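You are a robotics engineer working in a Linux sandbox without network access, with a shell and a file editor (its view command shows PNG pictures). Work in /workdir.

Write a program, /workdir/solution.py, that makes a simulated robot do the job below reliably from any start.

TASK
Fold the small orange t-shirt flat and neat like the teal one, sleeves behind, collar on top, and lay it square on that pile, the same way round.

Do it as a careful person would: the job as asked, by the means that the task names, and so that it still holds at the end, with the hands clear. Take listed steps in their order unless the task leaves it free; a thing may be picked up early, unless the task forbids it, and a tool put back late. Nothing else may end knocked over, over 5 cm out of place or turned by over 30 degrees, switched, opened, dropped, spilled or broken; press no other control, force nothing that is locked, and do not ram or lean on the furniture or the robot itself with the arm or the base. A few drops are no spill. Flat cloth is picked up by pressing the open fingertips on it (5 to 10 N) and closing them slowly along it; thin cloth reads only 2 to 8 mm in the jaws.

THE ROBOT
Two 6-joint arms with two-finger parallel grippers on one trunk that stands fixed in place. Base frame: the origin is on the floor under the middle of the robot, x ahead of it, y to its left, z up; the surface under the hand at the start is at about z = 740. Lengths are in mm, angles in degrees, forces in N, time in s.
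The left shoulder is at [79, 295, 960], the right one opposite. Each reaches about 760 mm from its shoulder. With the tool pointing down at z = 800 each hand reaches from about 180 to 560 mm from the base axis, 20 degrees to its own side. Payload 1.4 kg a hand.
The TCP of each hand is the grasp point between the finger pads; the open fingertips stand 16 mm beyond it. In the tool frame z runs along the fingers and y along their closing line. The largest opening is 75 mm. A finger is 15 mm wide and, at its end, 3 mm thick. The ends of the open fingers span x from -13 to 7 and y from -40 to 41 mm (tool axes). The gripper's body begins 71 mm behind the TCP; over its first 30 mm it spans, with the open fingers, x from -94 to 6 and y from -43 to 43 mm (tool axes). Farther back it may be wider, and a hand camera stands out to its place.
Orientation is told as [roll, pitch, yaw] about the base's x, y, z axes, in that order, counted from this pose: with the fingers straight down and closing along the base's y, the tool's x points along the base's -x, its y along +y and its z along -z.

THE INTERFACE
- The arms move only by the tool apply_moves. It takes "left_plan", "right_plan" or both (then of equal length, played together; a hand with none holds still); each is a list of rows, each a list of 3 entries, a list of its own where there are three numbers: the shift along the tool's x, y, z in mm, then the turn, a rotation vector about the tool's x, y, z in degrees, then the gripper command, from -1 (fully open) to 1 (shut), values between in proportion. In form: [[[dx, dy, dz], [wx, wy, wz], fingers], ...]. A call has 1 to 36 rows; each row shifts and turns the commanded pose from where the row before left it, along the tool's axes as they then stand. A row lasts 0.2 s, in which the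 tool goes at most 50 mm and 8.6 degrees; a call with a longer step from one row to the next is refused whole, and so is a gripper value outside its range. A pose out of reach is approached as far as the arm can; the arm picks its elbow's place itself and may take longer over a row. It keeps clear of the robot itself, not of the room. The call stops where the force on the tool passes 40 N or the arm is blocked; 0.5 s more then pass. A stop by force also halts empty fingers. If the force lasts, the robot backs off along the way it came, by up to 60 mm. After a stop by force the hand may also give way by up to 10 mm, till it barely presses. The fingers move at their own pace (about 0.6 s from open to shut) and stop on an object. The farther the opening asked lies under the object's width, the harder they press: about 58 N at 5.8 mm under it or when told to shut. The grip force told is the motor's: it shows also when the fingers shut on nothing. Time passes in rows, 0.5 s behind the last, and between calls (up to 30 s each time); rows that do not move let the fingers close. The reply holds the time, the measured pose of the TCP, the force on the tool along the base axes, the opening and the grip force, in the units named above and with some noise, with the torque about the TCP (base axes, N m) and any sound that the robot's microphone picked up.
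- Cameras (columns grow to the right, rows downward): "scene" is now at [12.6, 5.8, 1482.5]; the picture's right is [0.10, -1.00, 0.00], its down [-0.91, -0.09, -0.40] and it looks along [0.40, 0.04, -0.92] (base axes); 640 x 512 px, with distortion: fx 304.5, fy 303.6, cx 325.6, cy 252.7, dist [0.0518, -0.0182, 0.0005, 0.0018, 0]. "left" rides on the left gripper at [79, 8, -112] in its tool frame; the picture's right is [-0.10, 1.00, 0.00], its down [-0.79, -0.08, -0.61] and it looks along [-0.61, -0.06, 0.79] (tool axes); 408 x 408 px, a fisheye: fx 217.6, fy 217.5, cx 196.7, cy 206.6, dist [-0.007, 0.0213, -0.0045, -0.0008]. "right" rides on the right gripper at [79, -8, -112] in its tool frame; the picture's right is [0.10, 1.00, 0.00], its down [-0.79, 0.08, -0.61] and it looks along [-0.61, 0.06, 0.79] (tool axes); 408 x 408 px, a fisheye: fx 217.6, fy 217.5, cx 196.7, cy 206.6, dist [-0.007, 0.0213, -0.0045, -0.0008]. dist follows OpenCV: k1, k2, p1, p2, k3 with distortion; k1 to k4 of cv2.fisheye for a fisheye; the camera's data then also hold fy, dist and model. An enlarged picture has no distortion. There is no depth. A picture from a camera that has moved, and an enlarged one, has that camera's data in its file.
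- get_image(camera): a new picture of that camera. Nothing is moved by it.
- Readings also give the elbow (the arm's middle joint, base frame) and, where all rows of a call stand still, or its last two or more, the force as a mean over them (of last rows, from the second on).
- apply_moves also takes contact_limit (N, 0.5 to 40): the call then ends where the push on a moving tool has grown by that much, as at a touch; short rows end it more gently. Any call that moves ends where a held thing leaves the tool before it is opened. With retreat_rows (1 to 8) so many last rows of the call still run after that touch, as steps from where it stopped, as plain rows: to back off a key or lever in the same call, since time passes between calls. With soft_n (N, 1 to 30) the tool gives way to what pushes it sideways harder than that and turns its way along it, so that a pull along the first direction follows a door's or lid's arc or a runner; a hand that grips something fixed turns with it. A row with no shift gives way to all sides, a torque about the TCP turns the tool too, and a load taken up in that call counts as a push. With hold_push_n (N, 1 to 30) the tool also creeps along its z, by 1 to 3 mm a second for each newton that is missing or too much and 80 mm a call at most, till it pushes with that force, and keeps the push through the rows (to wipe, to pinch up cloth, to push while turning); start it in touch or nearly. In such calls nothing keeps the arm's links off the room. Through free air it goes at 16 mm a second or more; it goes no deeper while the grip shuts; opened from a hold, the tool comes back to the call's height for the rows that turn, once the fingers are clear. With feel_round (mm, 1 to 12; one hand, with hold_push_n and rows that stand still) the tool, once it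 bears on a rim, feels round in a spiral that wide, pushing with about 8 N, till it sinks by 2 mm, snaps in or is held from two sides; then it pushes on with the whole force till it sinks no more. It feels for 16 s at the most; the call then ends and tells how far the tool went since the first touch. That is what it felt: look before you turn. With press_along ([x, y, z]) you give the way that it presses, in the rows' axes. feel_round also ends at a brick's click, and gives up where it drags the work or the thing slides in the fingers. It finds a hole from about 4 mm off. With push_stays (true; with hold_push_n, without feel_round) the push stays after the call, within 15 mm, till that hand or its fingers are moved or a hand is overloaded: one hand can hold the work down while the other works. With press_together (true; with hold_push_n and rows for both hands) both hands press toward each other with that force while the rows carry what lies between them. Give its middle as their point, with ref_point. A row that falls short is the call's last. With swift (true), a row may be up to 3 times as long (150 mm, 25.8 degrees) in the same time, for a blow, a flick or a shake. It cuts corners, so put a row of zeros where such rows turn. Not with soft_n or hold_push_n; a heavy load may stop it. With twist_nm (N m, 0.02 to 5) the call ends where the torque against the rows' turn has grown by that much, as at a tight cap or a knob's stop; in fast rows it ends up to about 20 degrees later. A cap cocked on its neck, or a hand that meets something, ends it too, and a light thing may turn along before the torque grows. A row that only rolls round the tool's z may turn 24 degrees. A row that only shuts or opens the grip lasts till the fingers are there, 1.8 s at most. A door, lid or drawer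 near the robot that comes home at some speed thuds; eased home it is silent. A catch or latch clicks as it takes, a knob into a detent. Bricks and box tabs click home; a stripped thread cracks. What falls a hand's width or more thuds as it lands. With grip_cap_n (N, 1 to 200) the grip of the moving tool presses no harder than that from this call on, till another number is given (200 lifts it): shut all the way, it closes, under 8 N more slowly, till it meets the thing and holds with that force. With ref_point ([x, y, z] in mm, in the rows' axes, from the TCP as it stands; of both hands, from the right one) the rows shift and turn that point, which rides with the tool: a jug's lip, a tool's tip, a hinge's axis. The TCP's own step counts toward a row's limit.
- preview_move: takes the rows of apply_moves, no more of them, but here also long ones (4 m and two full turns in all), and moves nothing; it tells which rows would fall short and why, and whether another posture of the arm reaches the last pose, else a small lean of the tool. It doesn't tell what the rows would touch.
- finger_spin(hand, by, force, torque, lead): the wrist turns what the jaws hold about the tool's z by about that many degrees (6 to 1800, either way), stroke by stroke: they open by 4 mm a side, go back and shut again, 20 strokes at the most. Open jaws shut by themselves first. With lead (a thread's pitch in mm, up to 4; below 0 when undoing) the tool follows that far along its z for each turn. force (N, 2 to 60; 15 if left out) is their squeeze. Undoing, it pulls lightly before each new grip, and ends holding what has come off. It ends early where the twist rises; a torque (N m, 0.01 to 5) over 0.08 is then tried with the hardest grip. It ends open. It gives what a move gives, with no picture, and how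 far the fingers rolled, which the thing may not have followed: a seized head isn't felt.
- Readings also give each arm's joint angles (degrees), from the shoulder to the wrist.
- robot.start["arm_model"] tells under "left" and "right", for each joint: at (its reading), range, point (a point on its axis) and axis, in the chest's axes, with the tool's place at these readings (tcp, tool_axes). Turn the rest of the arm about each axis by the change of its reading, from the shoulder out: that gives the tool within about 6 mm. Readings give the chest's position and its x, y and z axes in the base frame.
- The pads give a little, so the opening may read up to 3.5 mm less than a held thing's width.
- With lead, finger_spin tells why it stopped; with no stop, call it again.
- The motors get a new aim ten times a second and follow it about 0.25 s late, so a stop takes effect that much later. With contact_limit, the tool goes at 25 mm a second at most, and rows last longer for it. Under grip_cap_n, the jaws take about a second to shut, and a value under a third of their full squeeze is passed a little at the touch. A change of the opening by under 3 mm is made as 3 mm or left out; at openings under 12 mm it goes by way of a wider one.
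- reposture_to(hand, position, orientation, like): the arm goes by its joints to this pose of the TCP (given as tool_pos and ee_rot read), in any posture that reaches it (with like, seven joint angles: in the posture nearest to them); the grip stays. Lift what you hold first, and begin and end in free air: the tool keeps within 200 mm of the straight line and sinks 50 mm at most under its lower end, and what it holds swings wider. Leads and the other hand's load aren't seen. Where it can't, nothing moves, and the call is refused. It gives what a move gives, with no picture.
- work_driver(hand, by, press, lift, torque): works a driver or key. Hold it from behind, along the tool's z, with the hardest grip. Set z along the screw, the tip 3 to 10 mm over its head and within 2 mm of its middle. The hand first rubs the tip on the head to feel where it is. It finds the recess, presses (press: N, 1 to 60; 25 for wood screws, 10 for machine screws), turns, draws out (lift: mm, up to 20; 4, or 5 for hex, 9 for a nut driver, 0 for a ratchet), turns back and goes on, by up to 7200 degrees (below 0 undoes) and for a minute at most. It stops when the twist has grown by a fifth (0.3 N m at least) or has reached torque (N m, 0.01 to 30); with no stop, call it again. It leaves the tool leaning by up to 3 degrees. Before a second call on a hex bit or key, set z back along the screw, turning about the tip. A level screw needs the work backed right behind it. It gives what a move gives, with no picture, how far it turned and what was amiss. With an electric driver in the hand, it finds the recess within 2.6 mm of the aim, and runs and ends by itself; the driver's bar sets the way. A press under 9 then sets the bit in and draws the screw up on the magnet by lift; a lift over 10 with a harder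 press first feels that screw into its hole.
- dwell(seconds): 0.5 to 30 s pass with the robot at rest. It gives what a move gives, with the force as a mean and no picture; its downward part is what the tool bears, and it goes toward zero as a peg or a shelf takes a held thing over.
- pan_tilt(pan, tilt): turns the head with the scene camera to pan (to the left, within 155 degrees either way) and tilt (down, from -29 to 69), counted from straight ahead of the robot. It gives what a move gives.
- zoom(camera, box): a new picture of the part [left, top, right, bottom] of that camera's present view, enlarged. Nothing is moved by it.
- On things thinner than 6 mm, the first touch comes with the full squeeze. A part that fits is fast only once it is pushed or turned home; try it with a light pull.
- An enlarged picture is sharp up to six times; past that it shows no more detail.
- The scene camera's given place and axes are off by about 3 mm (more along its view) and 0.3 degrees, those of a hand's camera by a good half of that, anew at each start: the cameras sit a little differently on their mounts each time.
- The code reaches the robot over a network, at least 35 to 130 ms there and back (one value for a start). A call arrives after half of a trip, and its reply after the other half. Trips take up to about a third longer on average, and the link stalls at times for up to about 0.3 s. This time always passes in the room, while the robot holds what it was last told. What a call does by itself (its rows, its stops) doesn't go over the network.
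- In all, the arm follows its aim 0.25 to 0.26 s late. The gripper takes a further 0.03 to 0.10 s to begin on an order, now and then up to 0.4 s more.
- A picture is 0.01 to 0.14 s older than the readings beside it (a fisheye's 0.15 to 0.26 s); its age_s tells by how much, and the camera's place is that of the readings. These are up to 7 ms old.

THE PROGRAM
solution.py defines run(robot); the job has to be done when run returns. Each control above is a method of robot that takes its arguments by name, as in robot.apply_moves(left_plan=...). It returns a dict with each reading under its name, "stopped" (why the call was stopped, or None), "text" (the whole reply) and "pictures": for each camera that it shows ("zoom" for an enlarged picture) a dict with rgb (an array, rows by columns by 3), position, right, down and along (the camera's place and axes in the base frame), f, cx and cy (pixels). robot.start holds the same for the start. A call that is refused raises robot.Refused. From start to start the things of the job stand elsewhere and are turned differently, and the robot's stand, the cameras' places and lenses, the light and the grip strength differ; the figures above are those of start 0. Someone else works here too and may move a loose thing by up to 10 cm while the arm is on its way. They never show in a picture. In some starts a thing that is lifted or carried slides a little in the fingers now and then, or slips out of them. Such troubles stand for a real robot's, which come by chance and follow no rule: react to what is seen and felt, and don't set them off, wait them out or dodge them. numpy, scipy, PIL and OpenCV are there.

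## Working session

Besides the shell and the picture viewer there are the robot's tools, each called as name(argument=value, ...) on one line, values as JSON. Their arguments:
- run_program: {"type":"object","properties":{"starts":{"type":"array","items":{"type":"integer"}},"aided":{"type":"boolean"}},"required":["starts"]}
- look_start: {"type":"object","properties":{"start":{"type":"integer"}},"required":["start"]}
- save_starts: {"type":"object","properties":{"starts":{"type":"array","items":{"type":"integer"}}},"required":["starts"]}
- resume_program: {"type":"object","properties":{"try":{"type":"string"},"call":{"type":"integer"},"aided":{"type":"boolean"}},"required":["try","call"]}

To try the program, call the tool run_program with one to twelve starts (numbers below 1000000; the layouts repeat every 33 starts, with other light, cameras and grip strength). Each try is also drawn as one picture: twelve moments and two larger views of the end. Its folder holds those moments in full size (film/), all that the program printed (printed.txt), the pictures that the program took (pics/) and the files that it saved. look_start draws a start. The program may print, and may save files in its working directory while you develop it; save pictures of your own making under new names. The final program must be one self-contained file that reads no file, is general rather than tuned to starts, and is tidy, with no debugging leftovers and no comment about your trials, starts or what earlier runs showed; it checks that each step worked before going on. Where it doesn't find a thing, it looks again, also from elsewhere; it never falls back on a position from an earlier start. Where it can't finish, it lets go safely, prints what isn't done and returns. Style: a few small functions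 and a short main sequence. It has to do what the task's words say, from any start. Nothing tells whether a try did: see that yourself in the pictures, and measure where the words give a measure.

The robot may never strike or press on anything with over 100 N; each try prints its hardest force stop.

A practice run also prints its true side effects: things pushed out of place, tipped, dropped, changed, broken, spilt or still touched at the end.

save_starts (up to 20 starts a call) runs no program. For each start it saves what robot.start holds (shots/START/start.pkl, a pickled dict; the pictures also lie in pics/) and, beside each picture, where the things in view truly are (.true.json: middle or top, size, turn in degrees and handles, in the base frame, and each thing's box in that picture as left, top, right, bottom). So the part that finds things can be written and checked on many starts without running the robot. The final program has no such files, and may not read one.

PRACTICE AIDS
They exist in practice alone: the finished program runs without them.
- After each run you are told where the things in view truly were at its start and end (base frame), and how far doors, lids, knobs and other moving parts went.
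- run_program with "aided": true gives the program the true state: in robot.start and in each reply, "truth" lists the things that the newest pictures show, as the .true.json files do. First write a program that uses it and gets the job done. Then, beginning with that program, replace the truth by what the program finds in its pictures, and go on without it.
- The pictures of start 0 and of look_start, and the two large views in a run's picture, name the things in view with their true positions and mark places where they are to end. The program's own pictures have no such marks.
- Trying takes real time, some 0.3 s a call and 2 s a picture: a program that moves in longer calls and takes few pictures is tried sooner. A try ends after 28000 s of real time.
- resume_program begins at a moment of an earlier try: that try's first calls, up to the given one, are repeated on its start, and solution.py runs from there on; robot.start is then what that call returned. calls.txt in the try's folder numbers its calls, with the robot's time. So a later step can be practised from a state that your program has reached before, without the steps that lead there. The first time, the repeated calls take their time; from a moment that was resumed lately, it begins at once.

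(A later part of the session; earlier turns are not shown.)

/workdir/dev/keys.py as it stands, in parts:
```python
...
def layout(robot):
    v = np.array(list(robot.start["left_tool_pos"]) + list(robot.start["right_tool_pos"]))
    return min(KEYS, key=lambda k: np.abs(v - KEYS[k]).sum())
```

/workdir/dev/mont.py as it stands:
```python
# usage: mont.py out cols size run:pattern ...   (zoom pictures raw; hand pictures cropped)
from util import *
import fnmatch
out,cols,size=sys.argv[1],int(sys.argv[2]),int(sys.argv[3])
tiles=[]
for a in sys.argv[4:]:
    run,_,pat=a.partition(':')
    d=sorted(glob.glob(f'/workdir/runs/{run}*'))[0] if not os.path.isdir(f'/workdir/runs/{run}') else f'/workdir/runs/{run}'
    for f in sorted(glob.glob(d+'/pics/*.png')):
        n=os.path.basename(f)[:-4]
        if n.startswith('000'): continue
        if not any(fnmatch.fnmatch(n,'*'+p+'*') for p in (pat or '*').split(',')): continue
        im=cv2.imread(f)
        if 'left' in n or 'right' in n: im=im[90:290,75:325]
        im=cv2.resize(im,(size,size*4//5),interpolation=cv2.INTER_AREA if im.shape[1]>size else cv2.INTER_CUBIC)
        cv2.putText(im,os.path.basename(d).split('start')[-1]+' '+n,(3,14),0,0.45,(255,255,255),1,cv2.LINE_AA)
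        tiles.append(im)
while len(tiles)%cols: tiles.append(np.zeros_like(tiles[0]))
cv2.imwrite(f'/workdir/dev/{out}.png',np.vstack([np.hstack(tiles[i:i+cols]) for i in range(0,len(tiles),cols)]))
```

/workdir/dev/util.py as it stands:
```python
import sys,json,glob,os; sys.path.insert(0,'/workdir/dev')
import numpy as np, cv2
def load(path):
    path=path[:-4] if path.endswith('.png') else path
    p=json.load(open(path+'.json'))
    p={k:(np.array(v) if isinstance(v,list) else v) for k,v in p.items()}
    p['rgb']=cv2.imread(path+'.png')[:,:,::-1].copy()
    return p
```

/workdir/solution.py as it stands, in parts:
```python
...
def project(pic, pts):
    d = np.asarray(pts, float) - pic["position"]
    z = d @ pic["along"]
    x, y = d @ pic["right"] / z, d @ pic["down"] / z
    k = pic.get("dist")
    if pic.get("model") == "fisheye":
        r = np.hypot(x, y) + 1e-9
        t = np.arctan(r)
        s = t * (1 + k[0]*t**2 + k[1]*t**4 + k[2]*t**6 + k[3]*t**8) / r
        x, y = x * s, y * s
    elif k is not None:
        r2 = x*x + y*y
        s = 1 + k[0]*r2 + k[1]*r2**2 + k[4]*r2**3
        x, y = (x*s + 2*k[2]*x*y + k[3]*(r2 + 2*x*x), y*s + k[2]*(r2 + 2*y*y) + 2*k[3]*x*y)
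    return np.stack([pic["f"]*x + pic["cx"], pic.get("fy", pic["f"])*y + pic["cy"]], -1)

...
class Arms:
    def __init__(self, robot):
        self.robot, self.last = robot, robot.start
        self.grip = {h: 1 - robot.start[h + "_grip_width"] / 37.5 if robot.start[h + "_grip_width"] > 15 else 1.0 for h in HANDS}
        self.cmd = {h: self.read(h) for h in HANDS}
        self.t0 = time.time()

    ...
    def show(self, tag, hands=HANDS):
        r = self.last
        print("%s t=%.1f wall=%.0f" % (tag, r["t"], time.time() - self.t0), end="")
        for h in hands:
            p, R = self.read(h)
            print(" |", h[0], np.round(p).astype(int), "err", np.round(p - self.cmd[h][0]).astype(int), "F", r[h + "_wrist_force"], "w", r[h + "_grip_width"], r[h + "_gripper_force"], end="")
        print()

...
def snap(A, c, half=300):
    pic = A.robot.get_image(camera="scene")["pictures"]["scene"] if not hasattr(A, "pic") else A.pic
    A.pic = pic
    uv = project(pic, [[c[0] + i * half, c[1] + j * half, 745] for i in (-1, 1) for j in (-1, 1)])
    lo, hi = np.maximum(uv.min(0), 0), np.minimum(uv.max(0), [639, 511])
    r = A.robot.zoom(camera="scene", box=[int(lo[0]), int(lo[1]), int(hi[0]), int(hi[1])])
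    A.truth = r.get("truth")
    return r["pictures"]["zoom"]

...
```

run_program(starts=[1,22,2,4,16,18,19,23], aided=true)

```text
start 1: the program ran to its end; ended at 10 s after 12 calls; force stops 0; side effects: none; picture: runs/007_start1/film.png
truly, at the start (base frame, mm): small orange t-shirt middle [435.0, 23.0, 742.0], its own corners (two of the hem, then the upper outer ends) [[648.0, 213.0, 742.0], [683.0, -118.0, 742.0], [347.0, -240.0, 743.0], [294.0, 262.0, 743.0]], the middle of its top edge [233.0, 2.0, 742.0], 100% lying open; folded teal t-shirt middle [364.0, -412.0, 771.0], turned 97.0 degrees; folded yellow t-shirt middle [351.0, -410.0, 750.0], turned 94.0 degrees
truly, at the end (base frame, mm): small orange t-shirt middle [434.0, 25.0, 742.0], its own corners (two of the hem, then the upper outer ends) [[642.0, 217.0, 742.0], [682.0, -114.0, 742.0], [348.0, -239.0, 742.0], [295.0, 263.0, 742.0]], the middle of its top edge [234.0, 3.0, 742.0], 100% lying open; folded teal t-shirt middle [364.0, -412.0, 771.0], turned 97.0 degrees; folded yellow t-shirt middle [351.0, -410.0, 750.0], turned 94.0 degrees

start 22: the program crashed; ended at 1 s after 2 calls; force stops 0; side effects: none; picture: runs/007_start22/film.png
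truly, at the start (base frame, mm): small orange t-shirt middle [416.0, 75.0, 742.0], its own corners (two of the hem, then the upper outer ends) [[620.0, 274.0, 742.0], [670.0, -55.0, 742.0], [341.0, -192.0, 743.0], [264.0, 307.0, 743.0]], the middle of its top edge [216.0, 44.0, 742.0], 100% lying open; folded teal t-shirt middle [359.0, -361.0, 771.0], turned 72.0 degrees; folded yellow t-shirt middle [353.0, -352.0, 750.0], turned 70.0 degrees
truly, at the end (base frame, mm): small orange t-shirt middle [416.0, 75.0, 742.0], its own corners (two of the hem, then the upper outer ends) [[620.0, 274.0, 742.0], [670.0, -55.0, 742.0], [341.0, -192.0, 743.0], [264.0, 307.0, 743.0]], the middle of its top edge [216.0, 44.0, 742.0], 100% lying open; folded teal t-shirt middle [359.0, -361.0, 771.0], turned 72.0 degrees; folded yellow t-shirt middle [353.0, -352.0, 750.0], turned 70.0 degrees
Traceback (most recent call last):
  File "solution.py", line 210, in run
    park(A, ["right"])
    ~~~~^^^^^^^^^^^^^^
  File "solution.py", line 129, in park
    A.play({h: [PARK[h]] for h in hands}, step=47)
    ~~~~~~^^^^^^^^^^^^^^^^^^^^^^^^^^^^^^^^^^^^^^^^
  File "solution.py", line 110, in play
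    self.last = self.robot.apply_moves(**{h + "_plan": p[i:i + 36] for h, p in plans.items()}, **opts)
                ~~~~~~~~~~~~~~~~~~~~~~^^^^^^^^^^^^^^^^^^^^^^^^^^^^^^^^^^^^^^^^^^^^^^^^^^^^^^^^^^^^^^^^
Refused: -1.0053333333333332 is not a number from -1 to 1

start 2: the program ran to its end; ended at 10 s after 12 calls; force stops 0; side effects: none; picture: runs/007_start2/film.png
truly, at the start (base frame, mm): small orange t-shirt middle [428.0, 81.0, 742.0], its own corners (two of the hem, then the upper outer ends) [[642.0, 269.0, 742.0], [675.0, -62.0, 742.0], [338.0, -181.0, 743.0], [289.0, 321.0, 743.0]], the middle of its top edge [226.0, 62.0, 742.0], 100% lying open; folded teal t-shirt middle [430.0, -476.0, 771.0], turned 121.0 degrees; folded yellow t-shirt middle [418.0, -471.0, 750.0], turned 119.0 degrees
truly, at the end (base frame, mm): small orange t-shirt middle [428.0, 81.0, 742.0], its own corners (two of the hem, then the upper outer ends) [[640.0, 270.0, 742.0], [675.0, -61.0, 742.0], [338.0, -181.0, 742.0], [290.0, 321.0, 743.0]], the middle of its top edge [226.0, 61.0, 742.0], 100% lying open; folded teal t-shirt middle [430.0, -476.0, 771.0], turned 121.0 degrees; folded yellow t-shirt middle [418.0, -471.0, 750.0], turned 119.0 degrees

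start 4: the program ran to its end; ended at 13 s after 13 calls; force stops 0; side effects: child tee is still touched; picture: runs/007_start4/film.png
truly, at the start (base frame, mm): small orange t-shirt middle [452.0, 44.0, 742.0], its own corners (two of the hem, then the upper outer ends) [[659.0, 240.0, 742.0], [704.0, -90.0, 742.0], [372.0, -221.0, 743.0], [304.0, 279.0, 743.0]], the middle of its top edge [251.0, 17.0, 742.0], 100% lying open; folded teal t-shirt middle [392.0, -375.0, 771.0], turned 91.0 degrees; folded yellow t-shirt middle [381.0, -367.0, 750.0], turned 89.0 degrees
truly, at the end (base frame, mm): small orange t-shirt middle [450.0, 43.0, 744.0], its own corners (two of the hem, then the upper outer ends) [[637.0, 243.0, 742.0], [703.0, -84.0, 742.0], [372.0, -221.0, 742.0], [314.0, 277.0, 742.0]], the middle of its top edge [251.0, 17.0, 742.0], 100% lying open; folded teal t-shirt middle [392.0, -375.0, 771.0], turned 91.0 degrees; folded yellow t-shirt middle [381.0, -367.0, 750.0], turned 89.0 degrees

start 16: the program ran to its end; ended at 13 s after 13 calls; force stops 0; side effects: child tee is still touched; picture: runs/007_start16/film.png
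truly, at the start (base frame, mm): small orange t-shirt middle [443.0, 90.0, 742.0], its own corners (two of the hem, then the upper outer ends) [[679.0, 249.0, 742.0], [669.0, -83.0, 742.0], [321.0, -159.0, 743.0], [336.0, 346.0, 743.0]], the middle of its top edge [240.0, 96.0, 742.0], 100% lying open; folded teal t-shirt middle [436.0, -288.0, 771.0], turned 101.0 degrees; folded yellow t-shirt middle [422.0, -289.0, 750.0], turned 98.0 degrees
truly, at the end (base frame, mm): small orange t-shirt middle [442.0, 88.0, 744.0], its own corners (two of the hem, then the upper outer ends) [[661.0, 254.0, 742.0], [670.0, -79.0, 742.0], [321.0, -159.0, 742.0], [348.0, 340.0, 742.0]], the middle of its top edge [240.0, 96.0, 742.0], 100% lying open

start 18: the program ran to its end; ended at 14 s after 13 calls; force stops 0; side effects: none; picture: runs/007_start18/film.png
truly, at the start (base frame, mm): small orange t-shirt middle [445.0, 132.0, 742.0], its own corners (two of the hem, then the upper outer ends) [[654.0, 326.0, 742.0], [695.0, -5.0, 742.0], [362.0, -133.0, 743.0], [300.0, 368.0, 743.0]], the middle of its top edge [244.0, 107.0, 742.0], 100% lying open; folded teal t-shirt middle [355.0, -295.0, 771.0], turned 78.0 degrees; folded yellow t-shirt middle [347.0, -282.0, 750.0], turned 76.0 degrees
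truly, at the end (base frame, mm): small orange t-shirt middle [445.0, 132.0, 742.0], its own corners (two of the hem, then the upper outer ends) [[654.0, 326.0, 742.0], [695.0, -5.0, 742.0], [362.0, -133.0, 743.0], [300.0, 368.0, 743.0]], the middle of its top edge [244.0, 107.0, 742.0], 100% lying open; folded teal t-shirt middle [355.0, -295.0, 771.0], turned 78.0 degrees

start 19: the program ran to its end; ended at 13 s after 13 calls; force stops 1, the hardest at 40 N; side effects: child tee is still touched; picture: runs/007_start19/film.png
truly, at the start (base frame, mm): small orange t-shirt middle [440.0, 53.0, 742.0], its own corners (two of the hem, then the upper outer ends) [[666.0, 226.0, 742.0], [677.0, -107.0, 742.0], [333.0, -203.0, 743.0], [317.0, 301.0, 743.0]], the middle of its top edge [237.0, 46.0, 742.0], 100% lying open; folded teal t-shirt middle [355.0, -374.0, 771.0], turned 115.0 degrees; folded yellow t-shirt middle [343.0, -369.0, 750.0], turned 113.0 degrees
truly, at the end (base frame, mm): small orange t-shirt middle [440.0, 52.0, 745.0], its own corners (two of the hem, then the upper outer ends) [[649.0, 232.0, 742.0], [678.0, -101.0, 742.0], [334.0, -202.0, 743.0], [335.0, 295.0, 742.0]], the middle of its top edge [239.0, 47.0, 742.0], 100% lying open; folded yellow t-shirt middle [343.0, -369.0, 750.0], turned 113.0 degrees; folded teal t-shirt middle [355.0, -374.0, 771.0], turned 115.0 degrees

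start 23: the program ran to its end; ended at 13 s after 13 calls; force stops 0; side effects: child tee is still touched; picture: runs/007_start23/film.png
truly, at the start (base frame, mm): small orange t-shirt middle [426.0, 54.0, 742.0], its own corners (two of the hem, then the upper outer ends) [[662.0, 215.0, 742.0], [653.0, -118.0, 742.0], [305.0, -195.0, 743.0], [317.0, 309.0, 743.0]], the middle of its top edge [223.0, 59.0, 742.0], 100% lying open; folded teal t-shirt middle [359.0, -329.0, 771.0], turned 92.0 degrees; folded yellow t-shirt middle [348.0, -322.0, 750.0], turned 89.0 degrees
truly, at the end (base frame, mm): small orange t-shirt middle [426.0, 53.0, 745.0], its own corners (two of the hem, then the upper outer ends) [[644.0, 219.0, 742.0], [654.0, -114.0, 742.0], [305.0, -195.0, 743.0], [333.0, 303.0, 741.0]], the middle of its top edge [224.0, 60.0, 742.0], 100% lying open; folded yellow t-shirt middle [348.0, -322.0, 750.0], turned 89.0 degrees; folded teal t-shirt middle [359.0, -329.0, 771.0], turned 92.0 degrees
```

```bash
cd /workdir; for s in 1 22 2 4 16 18 19 23; do echo "== $s"; cut -d'|' -f1,2 runs/007_start$s/log.txt; done; python3 dev/mont.py a 8 240 $(for s in 1 22 2 4 16 18 19 23; do echo 007_start$s:left; done)
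```

```text
== 1
pressed t=6.8 wall=6 | l [454 184 743] err [4 0 7] F [0.8, 0.4, 2.2] w 26.0 0.1 
shut t=8.4 wall=14 | l [453 182 742] err [ 3 -2  8] F [1.2, -0.3, 0.2] w 0.0 33.3 
  stopped: stopped in row 3 (left hand): the held thing left the tool; the commanded pose is now the measured one
lifted t=9.7 wall=20 | l [447 182 779] err [0 0 0] F [0.2, 0.3, -1.2] w 0.0 40.2 
== 22
== 2
pressed t=7.0 wall=5 | l [448 245 747] err [4 0 8] F [-0.7, 0.2, 4.2] w 22.4 0.0 
shut t=8.1 wall=10 | l [449 244 744] err [4 0 9] F [1.3, 0.2, -0.1] w 1.2 0.0 
lifted t=9.4 wall=15 | l [442 239 780] err [-3  2 -6] F [0.3, 1.1, 0.1] w 0.0 38.7 
== 4
pressed t=7.8 wall=5 | l [462 214 751] err [1 0 5] F [-1.5, -0.1, 1.1] w 29.4 0.0 
pushed t=9.3 wall=11 | l [473 193 753] err [ 6 18  7] F [1.1, 6.7, 5.9] w 29.6 0.1 
shut t=10.7 wall=18 | l [469 186 745] err [4 3 6] F [-2.1, -0.2, 1.4] w 4.4 15.7 
lifted t=12.5 wall=29 | l [463 178 780] err [-3  2 -7] F [-0.2, 0.3, -0.6] w 3.6 28.5 
== 16
  !! margin left 0 [479. 256. 852.] 494.0 [ 14.  68.  47.  89. -57. -29.]
pressed t=8.1 wall=6 | l [478 257 766] err [-1  1 11] F [-1.7, 0.3, 3.3] w 44.8 0.2 
pushed t=9.6 wall=10 | l [484 241 767] err [ 6 24 12] F [1.9, 8.8, 7.0] w 44.8 0.2 
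shut t=11.8 wall=20 | l [484 229 751] err [6 4 9] F [-1.7, -0.3, 0.8] w 3.8 24.1 
lifted t=13.1 wall=28 | l [478 221 782] err [ 0  3 -6] F [3.0, 1.5, -1.8] w 3.8 23.9 
== 18
  !! margin left 0 [455. 304. 861.] 484.0 [ 24.  68.  55.  98. -66. -44.]
  !! margin left 1 [455. 304. 791.] 487.0 [ 24.  78.  53.  91. -66. -44.]
  !! margin left 0 [455. 304. 764.] 491.0 [ 24.  82.  50.  89. -66. -44.]
pressed t=8.5 wall=6 | l [446 305 848] err [-9  0 83] F [0.4, -0.5, -0.1] w 59.0 0.0 
pushed t=10.2 wall=8 | l [448 264 833] err [-13   3  68] F [1.9, 1.5, -0.6] w 59.0 0.2 
shut t=12.5 wall=10 | l [450 269 822] err [-10   3  76] F [1.3, 1.3, -0.4] w 23.2 0.1 
lifted t=13.8 wall=12 | l [450 261 855] err [-11   1  68] F [2.3, 2.6, -1.5] w 0.0 10.3 
== 19
pressed t=7.7 wall=20 | l [467 220 748] err [0 0 2] F [-1.2, -0.5, 1.6] w 29.5 0.0 
  stopped: stopped in row 4 (left hand): the force on the tool passed its limit at 40 N (the readings are from after the 
pushed t=9.4 wall=29 | l [472 198 745] err [0 0 0] F [-0.4, -0.7, -0.1] w 29.5 0.1 
shut t=11.0 wall=37 | l [470 191 743] err [3 2 4] F [0.2, 0.1, -0.3] w 1.8 58.0 
lifted t=12.3 wall=45 | l [466 183 782] err [-1  1 -5] F [1.2, 0.5, -0.9] w 2.0 24.8 
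== 23
pressed t=7.8 wall=22 | l [460 220 760] err [-2  0  4] F [-3.7, -1.5, 1.9] w 44.6 0.1 
pushed t=9.2 wall=31 | l [467 195 760] err [ 6 13  5] F [1.6, 3.0, 1.3] w 44.5 0.0 
shut t=11.0 wall=42 | l [465 191 749] err [4 2 7] F [2.7, 0.0, -0.7] w 12.1 0.0 
lifted t=12.8 wall=51 | l [461 185 784] err [ 1  2 -3] F [2.1, 1.2, -1.2] w 3.2 26.7 
```

View /workdir/dev/a.png

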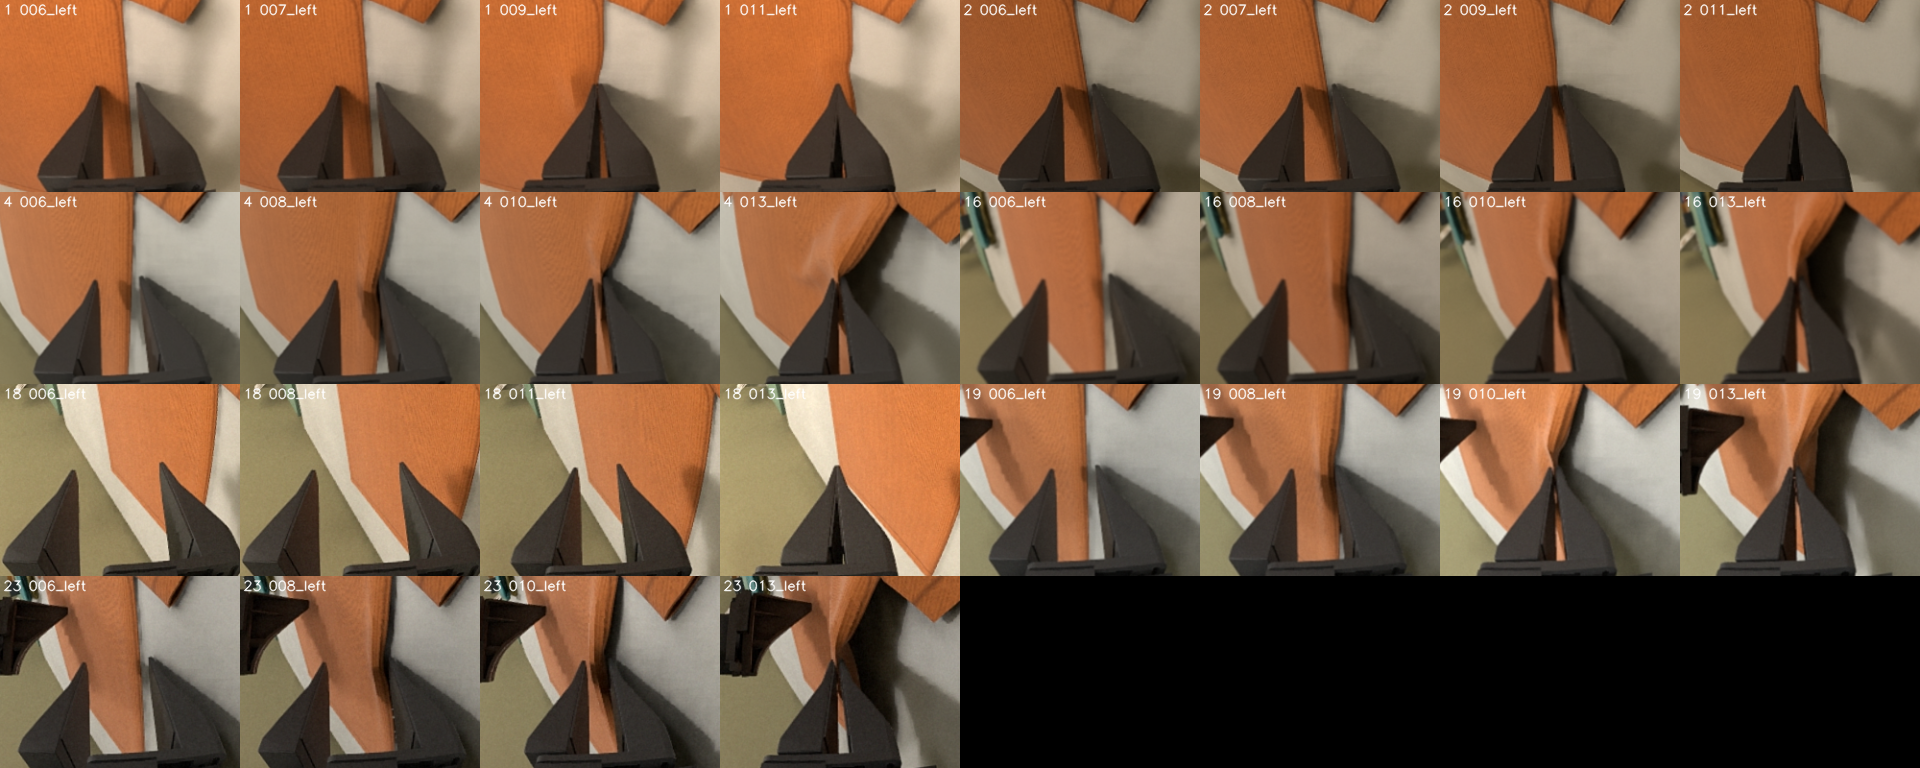

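```bash
cd /workdir; cat > dev/core.py <<'E'
import cv2
import numpy as np
from scipy.spatial import cKDTree
from scipy.spatial.transform import Rotation

HANDS = ("left", "right")
SHOULDER = {"left": np.array([60.0, 300.0, 960.0]), "right": np.array([60.0, -300.0, 960.0])}
TABLE = 740.0
UP = np.array([0.0, 0.0, 1.0])
DOWN = np.diag([-1.0, 1.0, -1.0])
TIP = 16.0
PILE_HEIGHT = 42.0

# Half of the shirt's outline: (distance from the hem, distance from the middle line).
PATTERN = [(0, 166), (263, 166), (247, 204), (337, 259), (400, 165), (440, 67), (450, 54), (439, 30), (435, 0)]
LENGTH = 450.0


class Trouble(Exception):
    """A step did not work and cannot be mended."""


# ---------------------------------------------------------------- geometry

def unit(deg):
    return np.array([np.cos(np.radians(deg)), np.sin(np.radians(deg)), 0.0])


def heading(vec):
    return np.degrees(np.arctan2(vec[1], vec[0]))


def wrap(deg):
    return (deg + 180) % 360 - 180


def turn(axis, deg):
    return Rotation.from_rotvec(np.asarray(axis, float) * np.radians(deg)).as_matrix()


def tool(yaw, pitch=0.0, roll=0.0):
    """Tool axes; pitch points the fingers along the heading yaw, roll to the left of it."""
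    return turn(UP, yaw) @ turn([1, 0, 0], roll) @ turn([0, 1, 0], -pitch) @ DOWN


class Frame:
    """Axes on the table: s runs toward a garment's collar, v to the left of that."""

    def __init__(self, origin, angle):
        self.origin, self.angle = np.array([origin[0], origin[1], TABLE]), angle
        self.s, self.v = unit(angle), unit(angle + 90)

    def at(self, s, v, z=0.0):
        return self.origin + s * self.s + v * self.v + z * UP

    def local(self, points):
        d = np.asarray(points)[..., :2] - self.origin[:2]
        return np.stack([d @ self.s[:2], d @ self.v[:2]], -1)


def joints(hand, tip, axes):
    """Stretch (mm) of the arm and its joint angles for a fingertip pose."""
    x, z = axes[:, 0], axes[:, 2]
    wrist = tip - 182.4 * z - 43.7 * x - SHOULDER[hand]
    out, side = unit(heading(wrist)), unit(heading(wrist) + 90)
    pitch = np.arctan2(z @ out, -z[2])
    r, h = wrist @ out - 20 - 74 * np.sin(pitch), wrist[2] + 74 * np.cos(pitch)
    bend = np.arccos(np.clip((r * r + h * h - 264.0 ** 2 - 252.3 ** 2) / (2 * 264.0 * 252.3), -1, 1))
    upper = np.arctan2(r, h) - np.arctan2(252.3 * np.sin(bend), 264.0 + 252.3 * np.cos(bend))
    elbow = bend + np.radians(13.8)
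    rest = -out * np.cos(pitch) - UP * np.sin(pitch)
    spin = np.arctan2(np.cross(x, rest) @ z, rest @ x)
    return np.hypot(r, h), np.degrees([upper, elbow, np.pi - pitch - upper - elbow, np.arcsin(z @ side), spin])


def margin(hand, tip, axes):
    """How far a pose lies inside the arm's limits; negative when it is out of reach."""
    stretch, q = joints(hand, tip, axes)
    return min((512 - stretch) / 2, *(np.array([118, 172, 88, 88, 118]) - np.abs(q)))


def lean(hand, tip, axes, about=None):
    """The axes, leaned outward as little as is needed to reach the point."""
    side = unit(heading(tip - SHOULDER[hand]) - 90)
    about = side if about is None else about * np.sign(about @ side)
    options = [turn(about, a) @ axes for a in range(0, 61, 2)]
    return next((o for o in options if margin(hand, tip, o) > 4), None) if any(
        margin(hand, tip, o) > 4 for o in options) else max(options, key=lambda o: margin(hand, tip, o))


# ---------------------------------------------------------------- seeing

def project(pic, points):
    d = np.asarray(points, float) - pic["position"]
    depth = np.maximum(d @ pic["along"], 1.0)
    x, y = d @ pic["right"] / depth, d @ pic["down"] / depth
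    k = pic.get("dist")
    if pic.get("model") == "fisheye":
        r = np.hypot(x, y) + 1e-9
        t = np.arctan(r)
        scale = t * (1 + k[0] * t ** 2 + k[1] * t ** 4 + k[2] * t ** 6 + k[3] * t ** 8) / r
        x, y = x * scale, y * scale
    elif k is not None:
        r2 = np.minimum(x * x + y * y, 3.0)
        scale = 1 + k[0] * r2 + k[1] * r2 ** 2 + k[4] * r2 ** 3
        x, y = (x * scale + 2 * k[2] * x * y + k[3] * (r2 + 2 * x * x),
                y * scale + k[2] * (r2 + 2 * y * y) + 2 * k[3] * x * y)
    return np.stack([pic["f"] * x + pic["cx"], pic.get("fy", pic["f"]) * y + pic["cy"]], -1)


def top_view(pic, centre, half, height, step=1.0):
    """The picture as seen from above on a level plane; rows run along x, columns along y."""
    offsets = np.arange(-half, half + step / 2, step)
    x, y = np.meshgrid(centre[0] + offsets, centre[1] + offsets, indexing="ij")
    uv = project(pic, np.dstack([x, y, np.full_like(x, TABLE + height)])).astype(np.float32)
    return cv2.remap(cv2.GaussianBlur(pic["rgb"], (0, 0), 0.7), uv[..., 0], uv[..., 1], cv2.INTER_LINEAR)


def colour_mask(rgb, colour):
    r, g, b = np.moveaxis(rgb.astype(np.float32), -1, 0)
    if colour == "orange":
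        return ((r - g) > 0.18 * (r + g) + 3) & ((r - b) > 0.3 * (r + b))
    return ((g - r) > 0.12 * (r + g) + 3) & (b > 0.7 * g)


def outline(pic, colour, centre, half, height, step=1.0):
    """Outline (base x, y) of the largest patch of that colour, or None."""
    mask = colour_mask(top_view(pic, centre, half, height, step), colour).astype(np.uint8)
    mask = cv2.morphologyEx(mask, cv2.MORPH_OPEN, np.ones((3, 3), np.uint8))
    mask = cv2.morphologyEx(mask, cv2.MORPH_CLOSE, np.ones((5, 5), np.uint8))
    found = max(cv2.findContours(mask, cv2.RETR_EXTERNAL, cv2.CHAIN_APPROX_NONE)[0], key=cv2.contourArea, default=None)
    if found is None or cv2.contourArea(found) * step ** 2 < 3000:
        return None
    return found[:, 0, ::-1] * step - half + np.asarray(centre[:2], float)


def pattern(v_low=-300.0, v_high=300.0, s_low=0.0):
    """Points along the outline that the shirt has when it is folded at these lines."""
    half = np.array([(0, 0)] + PATTERN, float)
    corners = np.vstack([half, half[-2::-1] * [1, -1]])
    mask = np.zeros((480, 600), np.uint8)
    cv2.fillPoly(mask, [np.int32(corners[:, ::-1] + [300, 10])], 1)
    mask[:, :int(300 + v_low)] = mask[:, int(301 + v_high):] = mask[:int(10 + s_low)] = 0
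    return cv2.findContours(mask, cv2.RETR_EXTERNAL, cv2.CHAIN_APPROX_NONE)[0][0][:, 0, ::-1] - [10.0, 300.0]


def fit(model, points, angles):
    """The frame that lays the model outline best on the points, and the mean gap left."""
    tree, points, results = cKDTree(model), points[::3], []
    for angle in angles:
        frame = Frame(points.mean(0) - turn(UP, angle)[:2, :2] @ model.mean(0), angle)
        for _ in range(40):
            gap, nearest = tree.query(frame.local(points))
            weight = 1 / (1 + (gap / 8) ** 2)
            a, b = (p - np.average(p, 0, weight) for p in (model[nearest], points))
            angle = np.degrees(np.arctan2(weight @ (a[:, 0] * b[:, 1] - a[:, 1] * b[:, 0]), weight @ (a * b).sum(1)))
            frame = Frame(np.average(points - model[nearest] @ turn(UP, angle)[:2, :2].T, 0, weight), angle)
        results.append((frame, gap.mean()))
    return min(results, key=lambda r: r[1])


def edge(local, axis, sign, low, high):
    """Offset and slope of the outline's outermost side along that axis, between low and high on the other."""
    other = local[:, 1 - axis]
    spots = [x for x in np.arange(low, high + 1, 6.0) if np.any(np.abs(other - x) < 3)]
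    if len(spots) < 4:
        raise Trouble("an edge of the cloth is not where it should be")
    reach = [sign * np.max(sign * local[np.abs(other - x) < 3, axis]) for x in spots]
    return np.poly1d(np.polyfit(spots, reach, 1))


# ---------------------------------------------------------------- moving

class Arms:
    """Moves the fingertips through absolute poses and keeps track of what was commanded."""

    PARK = {"left": (np.array([270.0, 440.0, 980.0]), tool(25)), "right": (np.array([130.0, -600.0, 980.0]), tool(-70))}

    def __init__(self, robot):
        self.robot, self.reply = robot, robot.start
        self.aim = {h: self.pose(h) for h in HANDS}
        self.opening = {h: self.width(h) if self.width(h) > 30 or self.reply[h + "_gripper_force"] < 5 else 0.0 for h in HANDS}
        self.scene = None

    def pose(self, hand):
        axes = Rotation.from_euler("xyz", self.reply[hand + "_ee_rot"], degrees=True).as_matrix() @ DOWN
        return np.array(self.reply[hand + "_tool_pos"]) + TIP * axes[:, 2], axes

    def width(self, hand):
        return self.reply[hand + "_grip_width"]

    def rows(self, hand, count, tip, axes, opening=None):
        start, now = self.aim[hand]
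        spin = Rotation.from_matrix(now.T @ axes).as_rotvec() / count
        self.opening[hand] = self.opening[hand] if opening is None else opening
        grip, rows = float(np.clip(1 - self.opening[hand] / 37.5, -1, 1)), []
        for _ in range(count):
            then = now @ Rotation.from_rotvec(spin).as_matrix()
            shift = (tip - start) / count - TIP * (then[:, 2] - now[:, 2])
            rows.append([(now.T @ shift).tolist(), np.degrees(spin).tolist(), grip])
            now = then
        self.aim[hand] = (np.array(tip, float), axes)
        return rows

    def move(self, paths, step=45.0, **options):
        """paths: for each hand a list of (fingertip, axes[, opening]). False if the move was stopped."""
        plans = {h: [] for h in paths}
        for goals in zip(*paths.values()):
            count = 1
            for hand, (tip, axes, *_) in zip(paths, goals):
                swing = np.degrees(Rotation.from_matrix(self.aim[hand][1].T @ axes).magnitude())
                count = max(count, int(np.ceil(max(np.linalg.norm(tip - self.aim[hand][0]) / step, swing / 8.4))))
            for hand, goal in zip(paths, goals):
                plans[hand] += self.rows(hand, count, *goal)
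        for i in range(0, max(map(len, plans.values())), 36):
            self.reply = self.robot.apply_moves(**{h + "_plan": p[i:i + 36] for h, p in plans.items()}, **options)
            if self.reply["stopped"]:
                self.aim.update({h: self.pose(h) for h in paths})
                return False
        return True

    def shift(self, shifts, step=45.0, **options):
        return self.move({h: [(self.aim[h][0] + d, self.aim[h][1])] for h, d in shifts.items()}, step, **options)

    def grip(self, hands, opening):
        """Opens or shuts the jaws and waits for them."""
        self.move({h: [(*self.aim[h], opening)] * 3 for h in hands}, grip_cap_n=30)

    def press(self, hands, firm=1.0):
        """Lowers the fingertips onto the work till the soft joints have given way by a set amount."""
        self.shift({h: UP * (TABLE - 2 - self.aim[h][0][2]) for h in hands}, step=12)
        for _ in range(2):
            give = {h: firm * (6 + np.linalg.norm((self.aim[h][0] - SHOULDER[h])[:2]) / 40) for h in hands}
            more = {h: give[h] - (self.pose(h)[0][2] - self.aim[h][0][2]) for h in hands}
            if max(more.values()) < 3:
                break
            self.shift({h: -UP * max(more[h], 0) for h in hands}, step=12)

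    def rise(self, hands, height=100.0):
        goals = {h: np.append(self.aim[h][0][:2], TABLE + height) for h in hands}
        self.move({h: [(p, lean(h, p, self.aim[h][1]))] for h, p in goals.items()}, step=30)

    def park(self, hands=HANDS):
        self.move({h: [self.PARK[h]] for h in hands})

    def picture(self, camera):
        return self.robot.get_image(camera=camera)["pictures"][camera]

    def close_up(self, centre, half):
        self.scene = self.scene or self.picture("scene")
        uv = project(self.scene, [[centre[0] + i, centre[1] + j, TABLE] for i in (-half, half) for j in (-half, half)])
        box = np.clip([uv.min(0), uv.max(0)], 0, np.array(self.scene["rgb"].shape[1::-1]) - 1)
        return self.robot.zoom(camera="scene", box=[int(x) for x in box.ravel()])["pictures"]["zoom"]


def find(arms, colour, height):
    """Outline of the garment of that colour: a look at the whole table, then a close one."""
    for pan in (None, 20, -35, -5):
        if pan is not None:
            arms.robot.pan_tilt(pan=pan, tilt=62)
        arms.scene = arms.picture("scene")
        rough = outline(arms.scene, colour, (500, -100), 750, height, step=4.0)
        if rough is not None:
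            centre, half = (rough.max(0) + rough.min(0)) / 2, np.ceil(np.ptp(rough, axis=0).max() / 2 + 30)
            fine = outline(arms.close_up(centre, half), colour, centre, half, height)
            if fine is not None:
                return fine
    raise Trouble(f"the {colour} shirt is not in view")


def hand_offset(arms, hand, points, spot, height):
    """How far the outline near the spot lies from where the hand's own camera sees it, or None."""
    half, reach = 45, 30
    view = top_view(arms.picture(hand), spot, half, height)
    cloth = colour_mask(view, "orange")
    level = view.astype(np.float32).mean(2)
    bare = ~cloth & (level > 0.55 * np.percentile(level[~cloth], 90)) if not cloth.all() else ~cloth
    seen = cloth.astype(np.float32) - bare
    expected = -np.ones((2 * (half + reach) + 1,) * 2, np.float32)
    cv2.fillPoly(expected, [np.int32(np.round(points - spot[:2] + half + reach))[:, ::-1]], 1)
    score = cv2.matchTemplate(expected, seen, cv2.TM_CCORR) / max(np.abs(seen).sum(), 1)
    offsets = reach - np.indices(score.shape)
    best = np.unravel_index(np.argmax(score - 2e-5 * (offsets ** 2).sum(0)), score.shape)
    if score[best] < 0.8 or min(cloth.mean(), bare.mean()) < 0.04:
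        return None
    return np.append(offsets[:, best[0], best[1]], 0.0)
E
cat > dev/steps.py <<'E'

# ---------------------------------------------------------------- handling the cloth

def slide(arms, frame, goal, spots):
    """Presses both closed hands on the cloth and slides it from one frame to the other."""
    swing = wrap(goal.angle - frame.angle)
    middle = np.mean(list(spots.values()), 0)
    start, end = frame.at(*middle), goal.at(*middle)
    shares = np.linspace(0, 1, int(max(abs(swing) / 7, np.linalg.norm(end - start) / 25)) + 2)
    paths = {}
    for hand, spot in spots.items():
        tips = [start + t * (end - start) + turn(UP, swing * t) @ (frame.at(*spot) - start) for t in shares]
        yaw = heading(tips[len(tips) // 2] - SHOULDER[hand]) - swing / 2
        paths[hand] = [(p, lean(hand, p, tool(yaw + swing * t))) for p, t in zip(tips, shares)]
    arms.move({h: [(p[0][0] + z * UP, lean(h, p[0][0] + z * UP, p[0][1]), 0) for z in (100, 25)] for h, p in paths.items()})
    arms.press(HANDS, firm=0.7)
    arms.move({h: [(np.append(p[:2], arms.aim[h][0][2]), axes) for p, axes in path[1:]] for h, path in paths.items()})
    arms.rise(HANDS)
    arms.park()


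def pinch(arms, poses, points, opening, height):
    """Pinches up the cloth at the poses; gives each hand's aiming offset, or None if it holds nothing."""
    arms.move({h: [(p + z * UP, lean(h, p + z * UP, axes) if z > 50 else axes, opening) for z in (100, height + 16)]
               for h, (p, axes) in poses.items()})
    offsets = {h: hand_offset(arms, h, points, p, height) for h, (p, _) in poses.items()}
    print("offsets", offsets)
    if any(o is None for o in offsets.values()):
        return None
    arms.shift({h: (p + offsets[h] - arms.pose(h)[0]) * [1, 1, 0] for h, (p, _) in poses.items()})
    arms.press(poses)
    DBG("pressed", cams=poses)
    arms.grip(poses, 0)
    DBG("shut")
    if min(arms.width(h) for h in poses) < 1.0:
        arms.grip(poses, opening)
        return None
    return offsets


def arc(start, end, rise, count=12):
    """Points on a flattened half circle from start to end."""
    return [start + (end - start) * (1 - np.cos(t)) / 2 + UP * (rise * np.sin(t) + 8 * (t < 2))
            for t in np.linspace(0, np.pi, count + 1)[1:]]


def fold_side(arms, frame, points, side, line):
    """Folds one side with its sleeve over at the line (v as a function of s), a hand at each end."""
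    opening = CFG["opening"]
    inset = CFG["inset"] + opening / 2
    local = frame.local(points)
    seam = side * edge(local, 1, side, 15, 90)(14)
    hem = edge(local, 0, -1, *sorted((side * 110, side * 155)))(side * 150)
    cuff = local[np.argmax(side * local[:, 1])]
    spots = {"right": (hem + 14, seam - inset), "left": (cuff[0] - 6, side * cuff[1] - inset - 9)}
    poses, paths = {}, {}
    for hand, (s, v) in spots.items():
        fold = side * line(s)
        start, end = frame.at(s, side * v), frame.at(s, side * (2 * (fold + CFG["slack"]) - v + opening / 2), 16)
        tips = arc(start, end, 0.7 * (v - opening / 2 - fold))
        axes = max((tool(frame.angle + a) for a in (0, 180)), key=lambda o: min(margin(hand, p, o) for p in [start] + tips))
        poses[hand], paths[hand] = (start, axes), [(p, axes) for p in tips]
    offsets = pinch(arms, poses, points, opening, 4)
    if offsets is not None:
        arms.move({h: [(p + offsets[h], lean(h, p + offsets[h], axes)) for p, axes in path] for h, path in paths.items()})
        DBG("over", cams=HANDS)
        arms.grip(HANDS, 30)
    arms.rise(HANDS)
    arms.park()
    return offsets is not None


def fold_hem(arms, frame, points, line):
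    """Folds the hem half over onto the collar half at s = line."""
    opening = CFG["hem_opening"]
    local = frame.local(points)
    hem = edge(local, 0, -1, -70, 70)
    poses, paths = {}, {}
    for hand, side in (("left", -1), ("right", 1)):
        v = edge(local, 1, side, 12, 70)(20) - side * (CFG["inset"] + opening / 2)
        s = hem(v) + 14
        start, end = frame.at(s, v), frame.at(2 * line - s - CFG["hook"], v, 24)
        tips = arc(start, end, 0.6 * (line - s), 20)
        axes = tool(frame.angle + (180 if hand == "left" else 0), 30)
        poses[hand] = (start, lean(hand, start, axes, axes[:, 1]))
        paths[hand] = [(p, lean(hand, p, axes, axes[:, 1])) for p in tips]
    offsets = pinch(arms, poses, points, opening, 7)
    if offsets is not None:
        paths = {h: [(p + offsets[h], axes) for p, axes in path] for h, path in paths.items()}
        arms.move({h: p[:10] for h, p in paths.items()})
        DBG("half", zoom=frame.at(225, 0))
        arms.move({h: p[10:] for h, p in paths.items()})
        DBG("over", cams=HANDS)
        arms.grip(HANDS, 30)
    arms.rise(HANDS)
    arms.park()
    return offsets is not None


def report(frame, points, tag):
    local = frame.local(points)
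    print(tag, "frame", frame.origin[:2].round(), round(frame.angle, 1), "v+", edge(local, 1, 1, 250, 400)([250, 400]).round() if local[:, 0].min() > 100 else edge(local, 1, 1, 20, 240)([20, 240]).round(),
          "v-", edge(local, 1, -1, 250, 400)([250, 400]).round() if local[:, 0].min() > 100 else edge(local, 1, -1, 20, 240)([20, 240]).round(), "ext", local.min(0).round(), local.max(0).round())


def run(robot):
    arms = Arms(robot)
    SETUP(arms)
    robot.pan_tilt(pan=-5, tilt=62)
    arms.park()
    pile = find(arms, "teal", 36)
    points = find(arms, "orange", 3)
    frame, gap = fit(pattern(), points, range(0, 360, 30)); print("gap", gap); report(frame, points, "start")
    y_hem = max(-190, pile[:, 1].max() + 50)
    goal = Frame((470, y_hem), 90)
    for _ in range(2):
        swing = wrap(goal.angle - frame.angle)
        d = 120 * unit(90 - swing / 2 - frame.angle)[:2]
        slide(arms, frame, Frame(goal.origin, goal.angle + 0.06 * swing), {"left": (260, 0) + d, "right": (260, 0) - d})
        points = find(arms, "orange", 3)
        frame, gap = fit(pattern(), points, [goal.angle]); print("gap", gap); report(frame, points, "turned")
        if abs(wrap(frame.angle - 90)) < 7 and np.linalg.norm(frame.at(225, 0) - goal.at(225, 0)) < 35:
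            break
    half = CFG["half"]
    fold_side(arms, frame, points, 1, lambda s: half)
    points = find(arms, "orange", 4)
    frame, gap = fit(pattern(v_high=half), points, [90]); report(frame, points, "near")
    slide(arms, frame, Frame((325, y_hem), 90), {"left": (330, -115), "right": (70, -95)})
    points = find(arms, "orange", 4)
    frame, gap = fit(pattern(v_high=half), points, [90]); report(frame, points, "slid")
    near = edge(frame.local(points), 1, 1, 20, 400)
    fold_side(arms, frame, points, -1, near - 2 * half)
    points = find(arms, "orange", 7)
    frame, gap = fit(pattern(-half, half), points, [90]); report(frame, points, "strip")
    fold_hem(arms, frame, points, CFG["line"])
    points = find(arms, "orange", 14)
    frame, gap = fit(pattern(-half, half, CFG["line"]), points, [90]); report(frame, points, "pack")
E
cat > dev/dbg.py <<'E'

# ---- development hooks
import time, builtins
_log = open("log.txt", "w")
def print(*a, **k):
    builtins.print(*a, file=_log, flush=True, **k)
_T0 = time.time()
_A = []
CFG = dict(opening=22, inset=4, slack=5, half=91, hem_opening=26, hook=10, line=216)
def SETUP(arms):
    _A.append(arms)
    if arms.robot.start["t"] == 0:
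        CFG.update(VAR.get(layout(arms.robot), {}))
    print(CFG)
def DBG(tag, cams=(), zoom=None, half=280):
    A = _A[0]; r = A.reply
    s = "%s t=%.0f/%.0f" % (tag, r["t"], time.time() - _T0)
    for h in HANDS:
        p, R = A.pose(h)
        if np.linalg.norm(p - A.PARK[h][0]) < 30: continue
        s += " | %s %s e%s F%s w%s" % (h[0], np.round(p).astype(int), np.round(p - A.aim[h][0]).astype(int), np.round(r[h + "_wrist_force"]).astype(int), r[h + "_grip_width"])
    print(s)
    for h in cams: A.picture(h)
    if zoom is not None: A.close_up(zoom, half)
_move = Arms.move
def _checked(self, paths, *a, **k):
    for h, path in paths.items():
        m = [margin(h, g[0], g[1]) for g in path]
        if min(m) < 0:
            g = path[int(np.argmin(m))]
            print("  !! margin", h, np.round(g[0]), np.round(joints(h, *g[:2])[0]), np.round(joints(h, *g[:2])[1]))
    ok = _move(self, paths, *a, **k)
    if not ok: print("  stopped:", self.reply["stopped"][:120])
    else:
        for h in paths:
            e = self.pose(h)[0] - self.aim[h][0]
            if np.linalg.norm(e) > 25: print("  !! off", h, np.round(self.aim[h][0]), np.round(e))
    return ok
Arms.move = _checked
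E
cat > dev/var.py <<'E'
VAR = {0: {}, 1: dict(opening=18, hem_opening=20), 7: dict(opening=26, hem_opening=34), 9: dict(inset=2), 15: {}, 17: dict(inset=6)}
E
cat > dev/mk.sh <<'E'
cd /workdir; cat dev/core.py dev/steps.py dev/keys.py dev/var.py dev/dbg.py $@ > solution.py; python3 -m py_compile solution.py; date
E
cat > dev/t1.py <<'E'
from util import *
from core import *
import time
p=load('runs/004_start0/pics/003_scene'); z=load('runs/004_start0/pics/004_zoom')
t=time.time()
r=outline(p,'orange',(500,-100),750,3,4.0); print(r.min(0),r.max(0))
c=(r.max(0)+r.min(0))/2
f=outline(z,'orange',c,300,3)
fr,g=fit(pattern(),f,range(0,360,30)); print(fr.origin,fr.angle,g,time.time()-t)
print(outline(p,'teal',(500,-100),750,36,4.0).mean(0))
E
python3 dev/t1.py; bash dev/mk.sh
```

```text
[ 226. -166.] [690. 338.]
[671.31916985  40.99752564 740.        ] 172.35298247987467 1.1180356869014938 0.32835841178894043
[ 445.95031056 -381.00621118]
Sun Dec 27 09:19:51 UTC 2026
```

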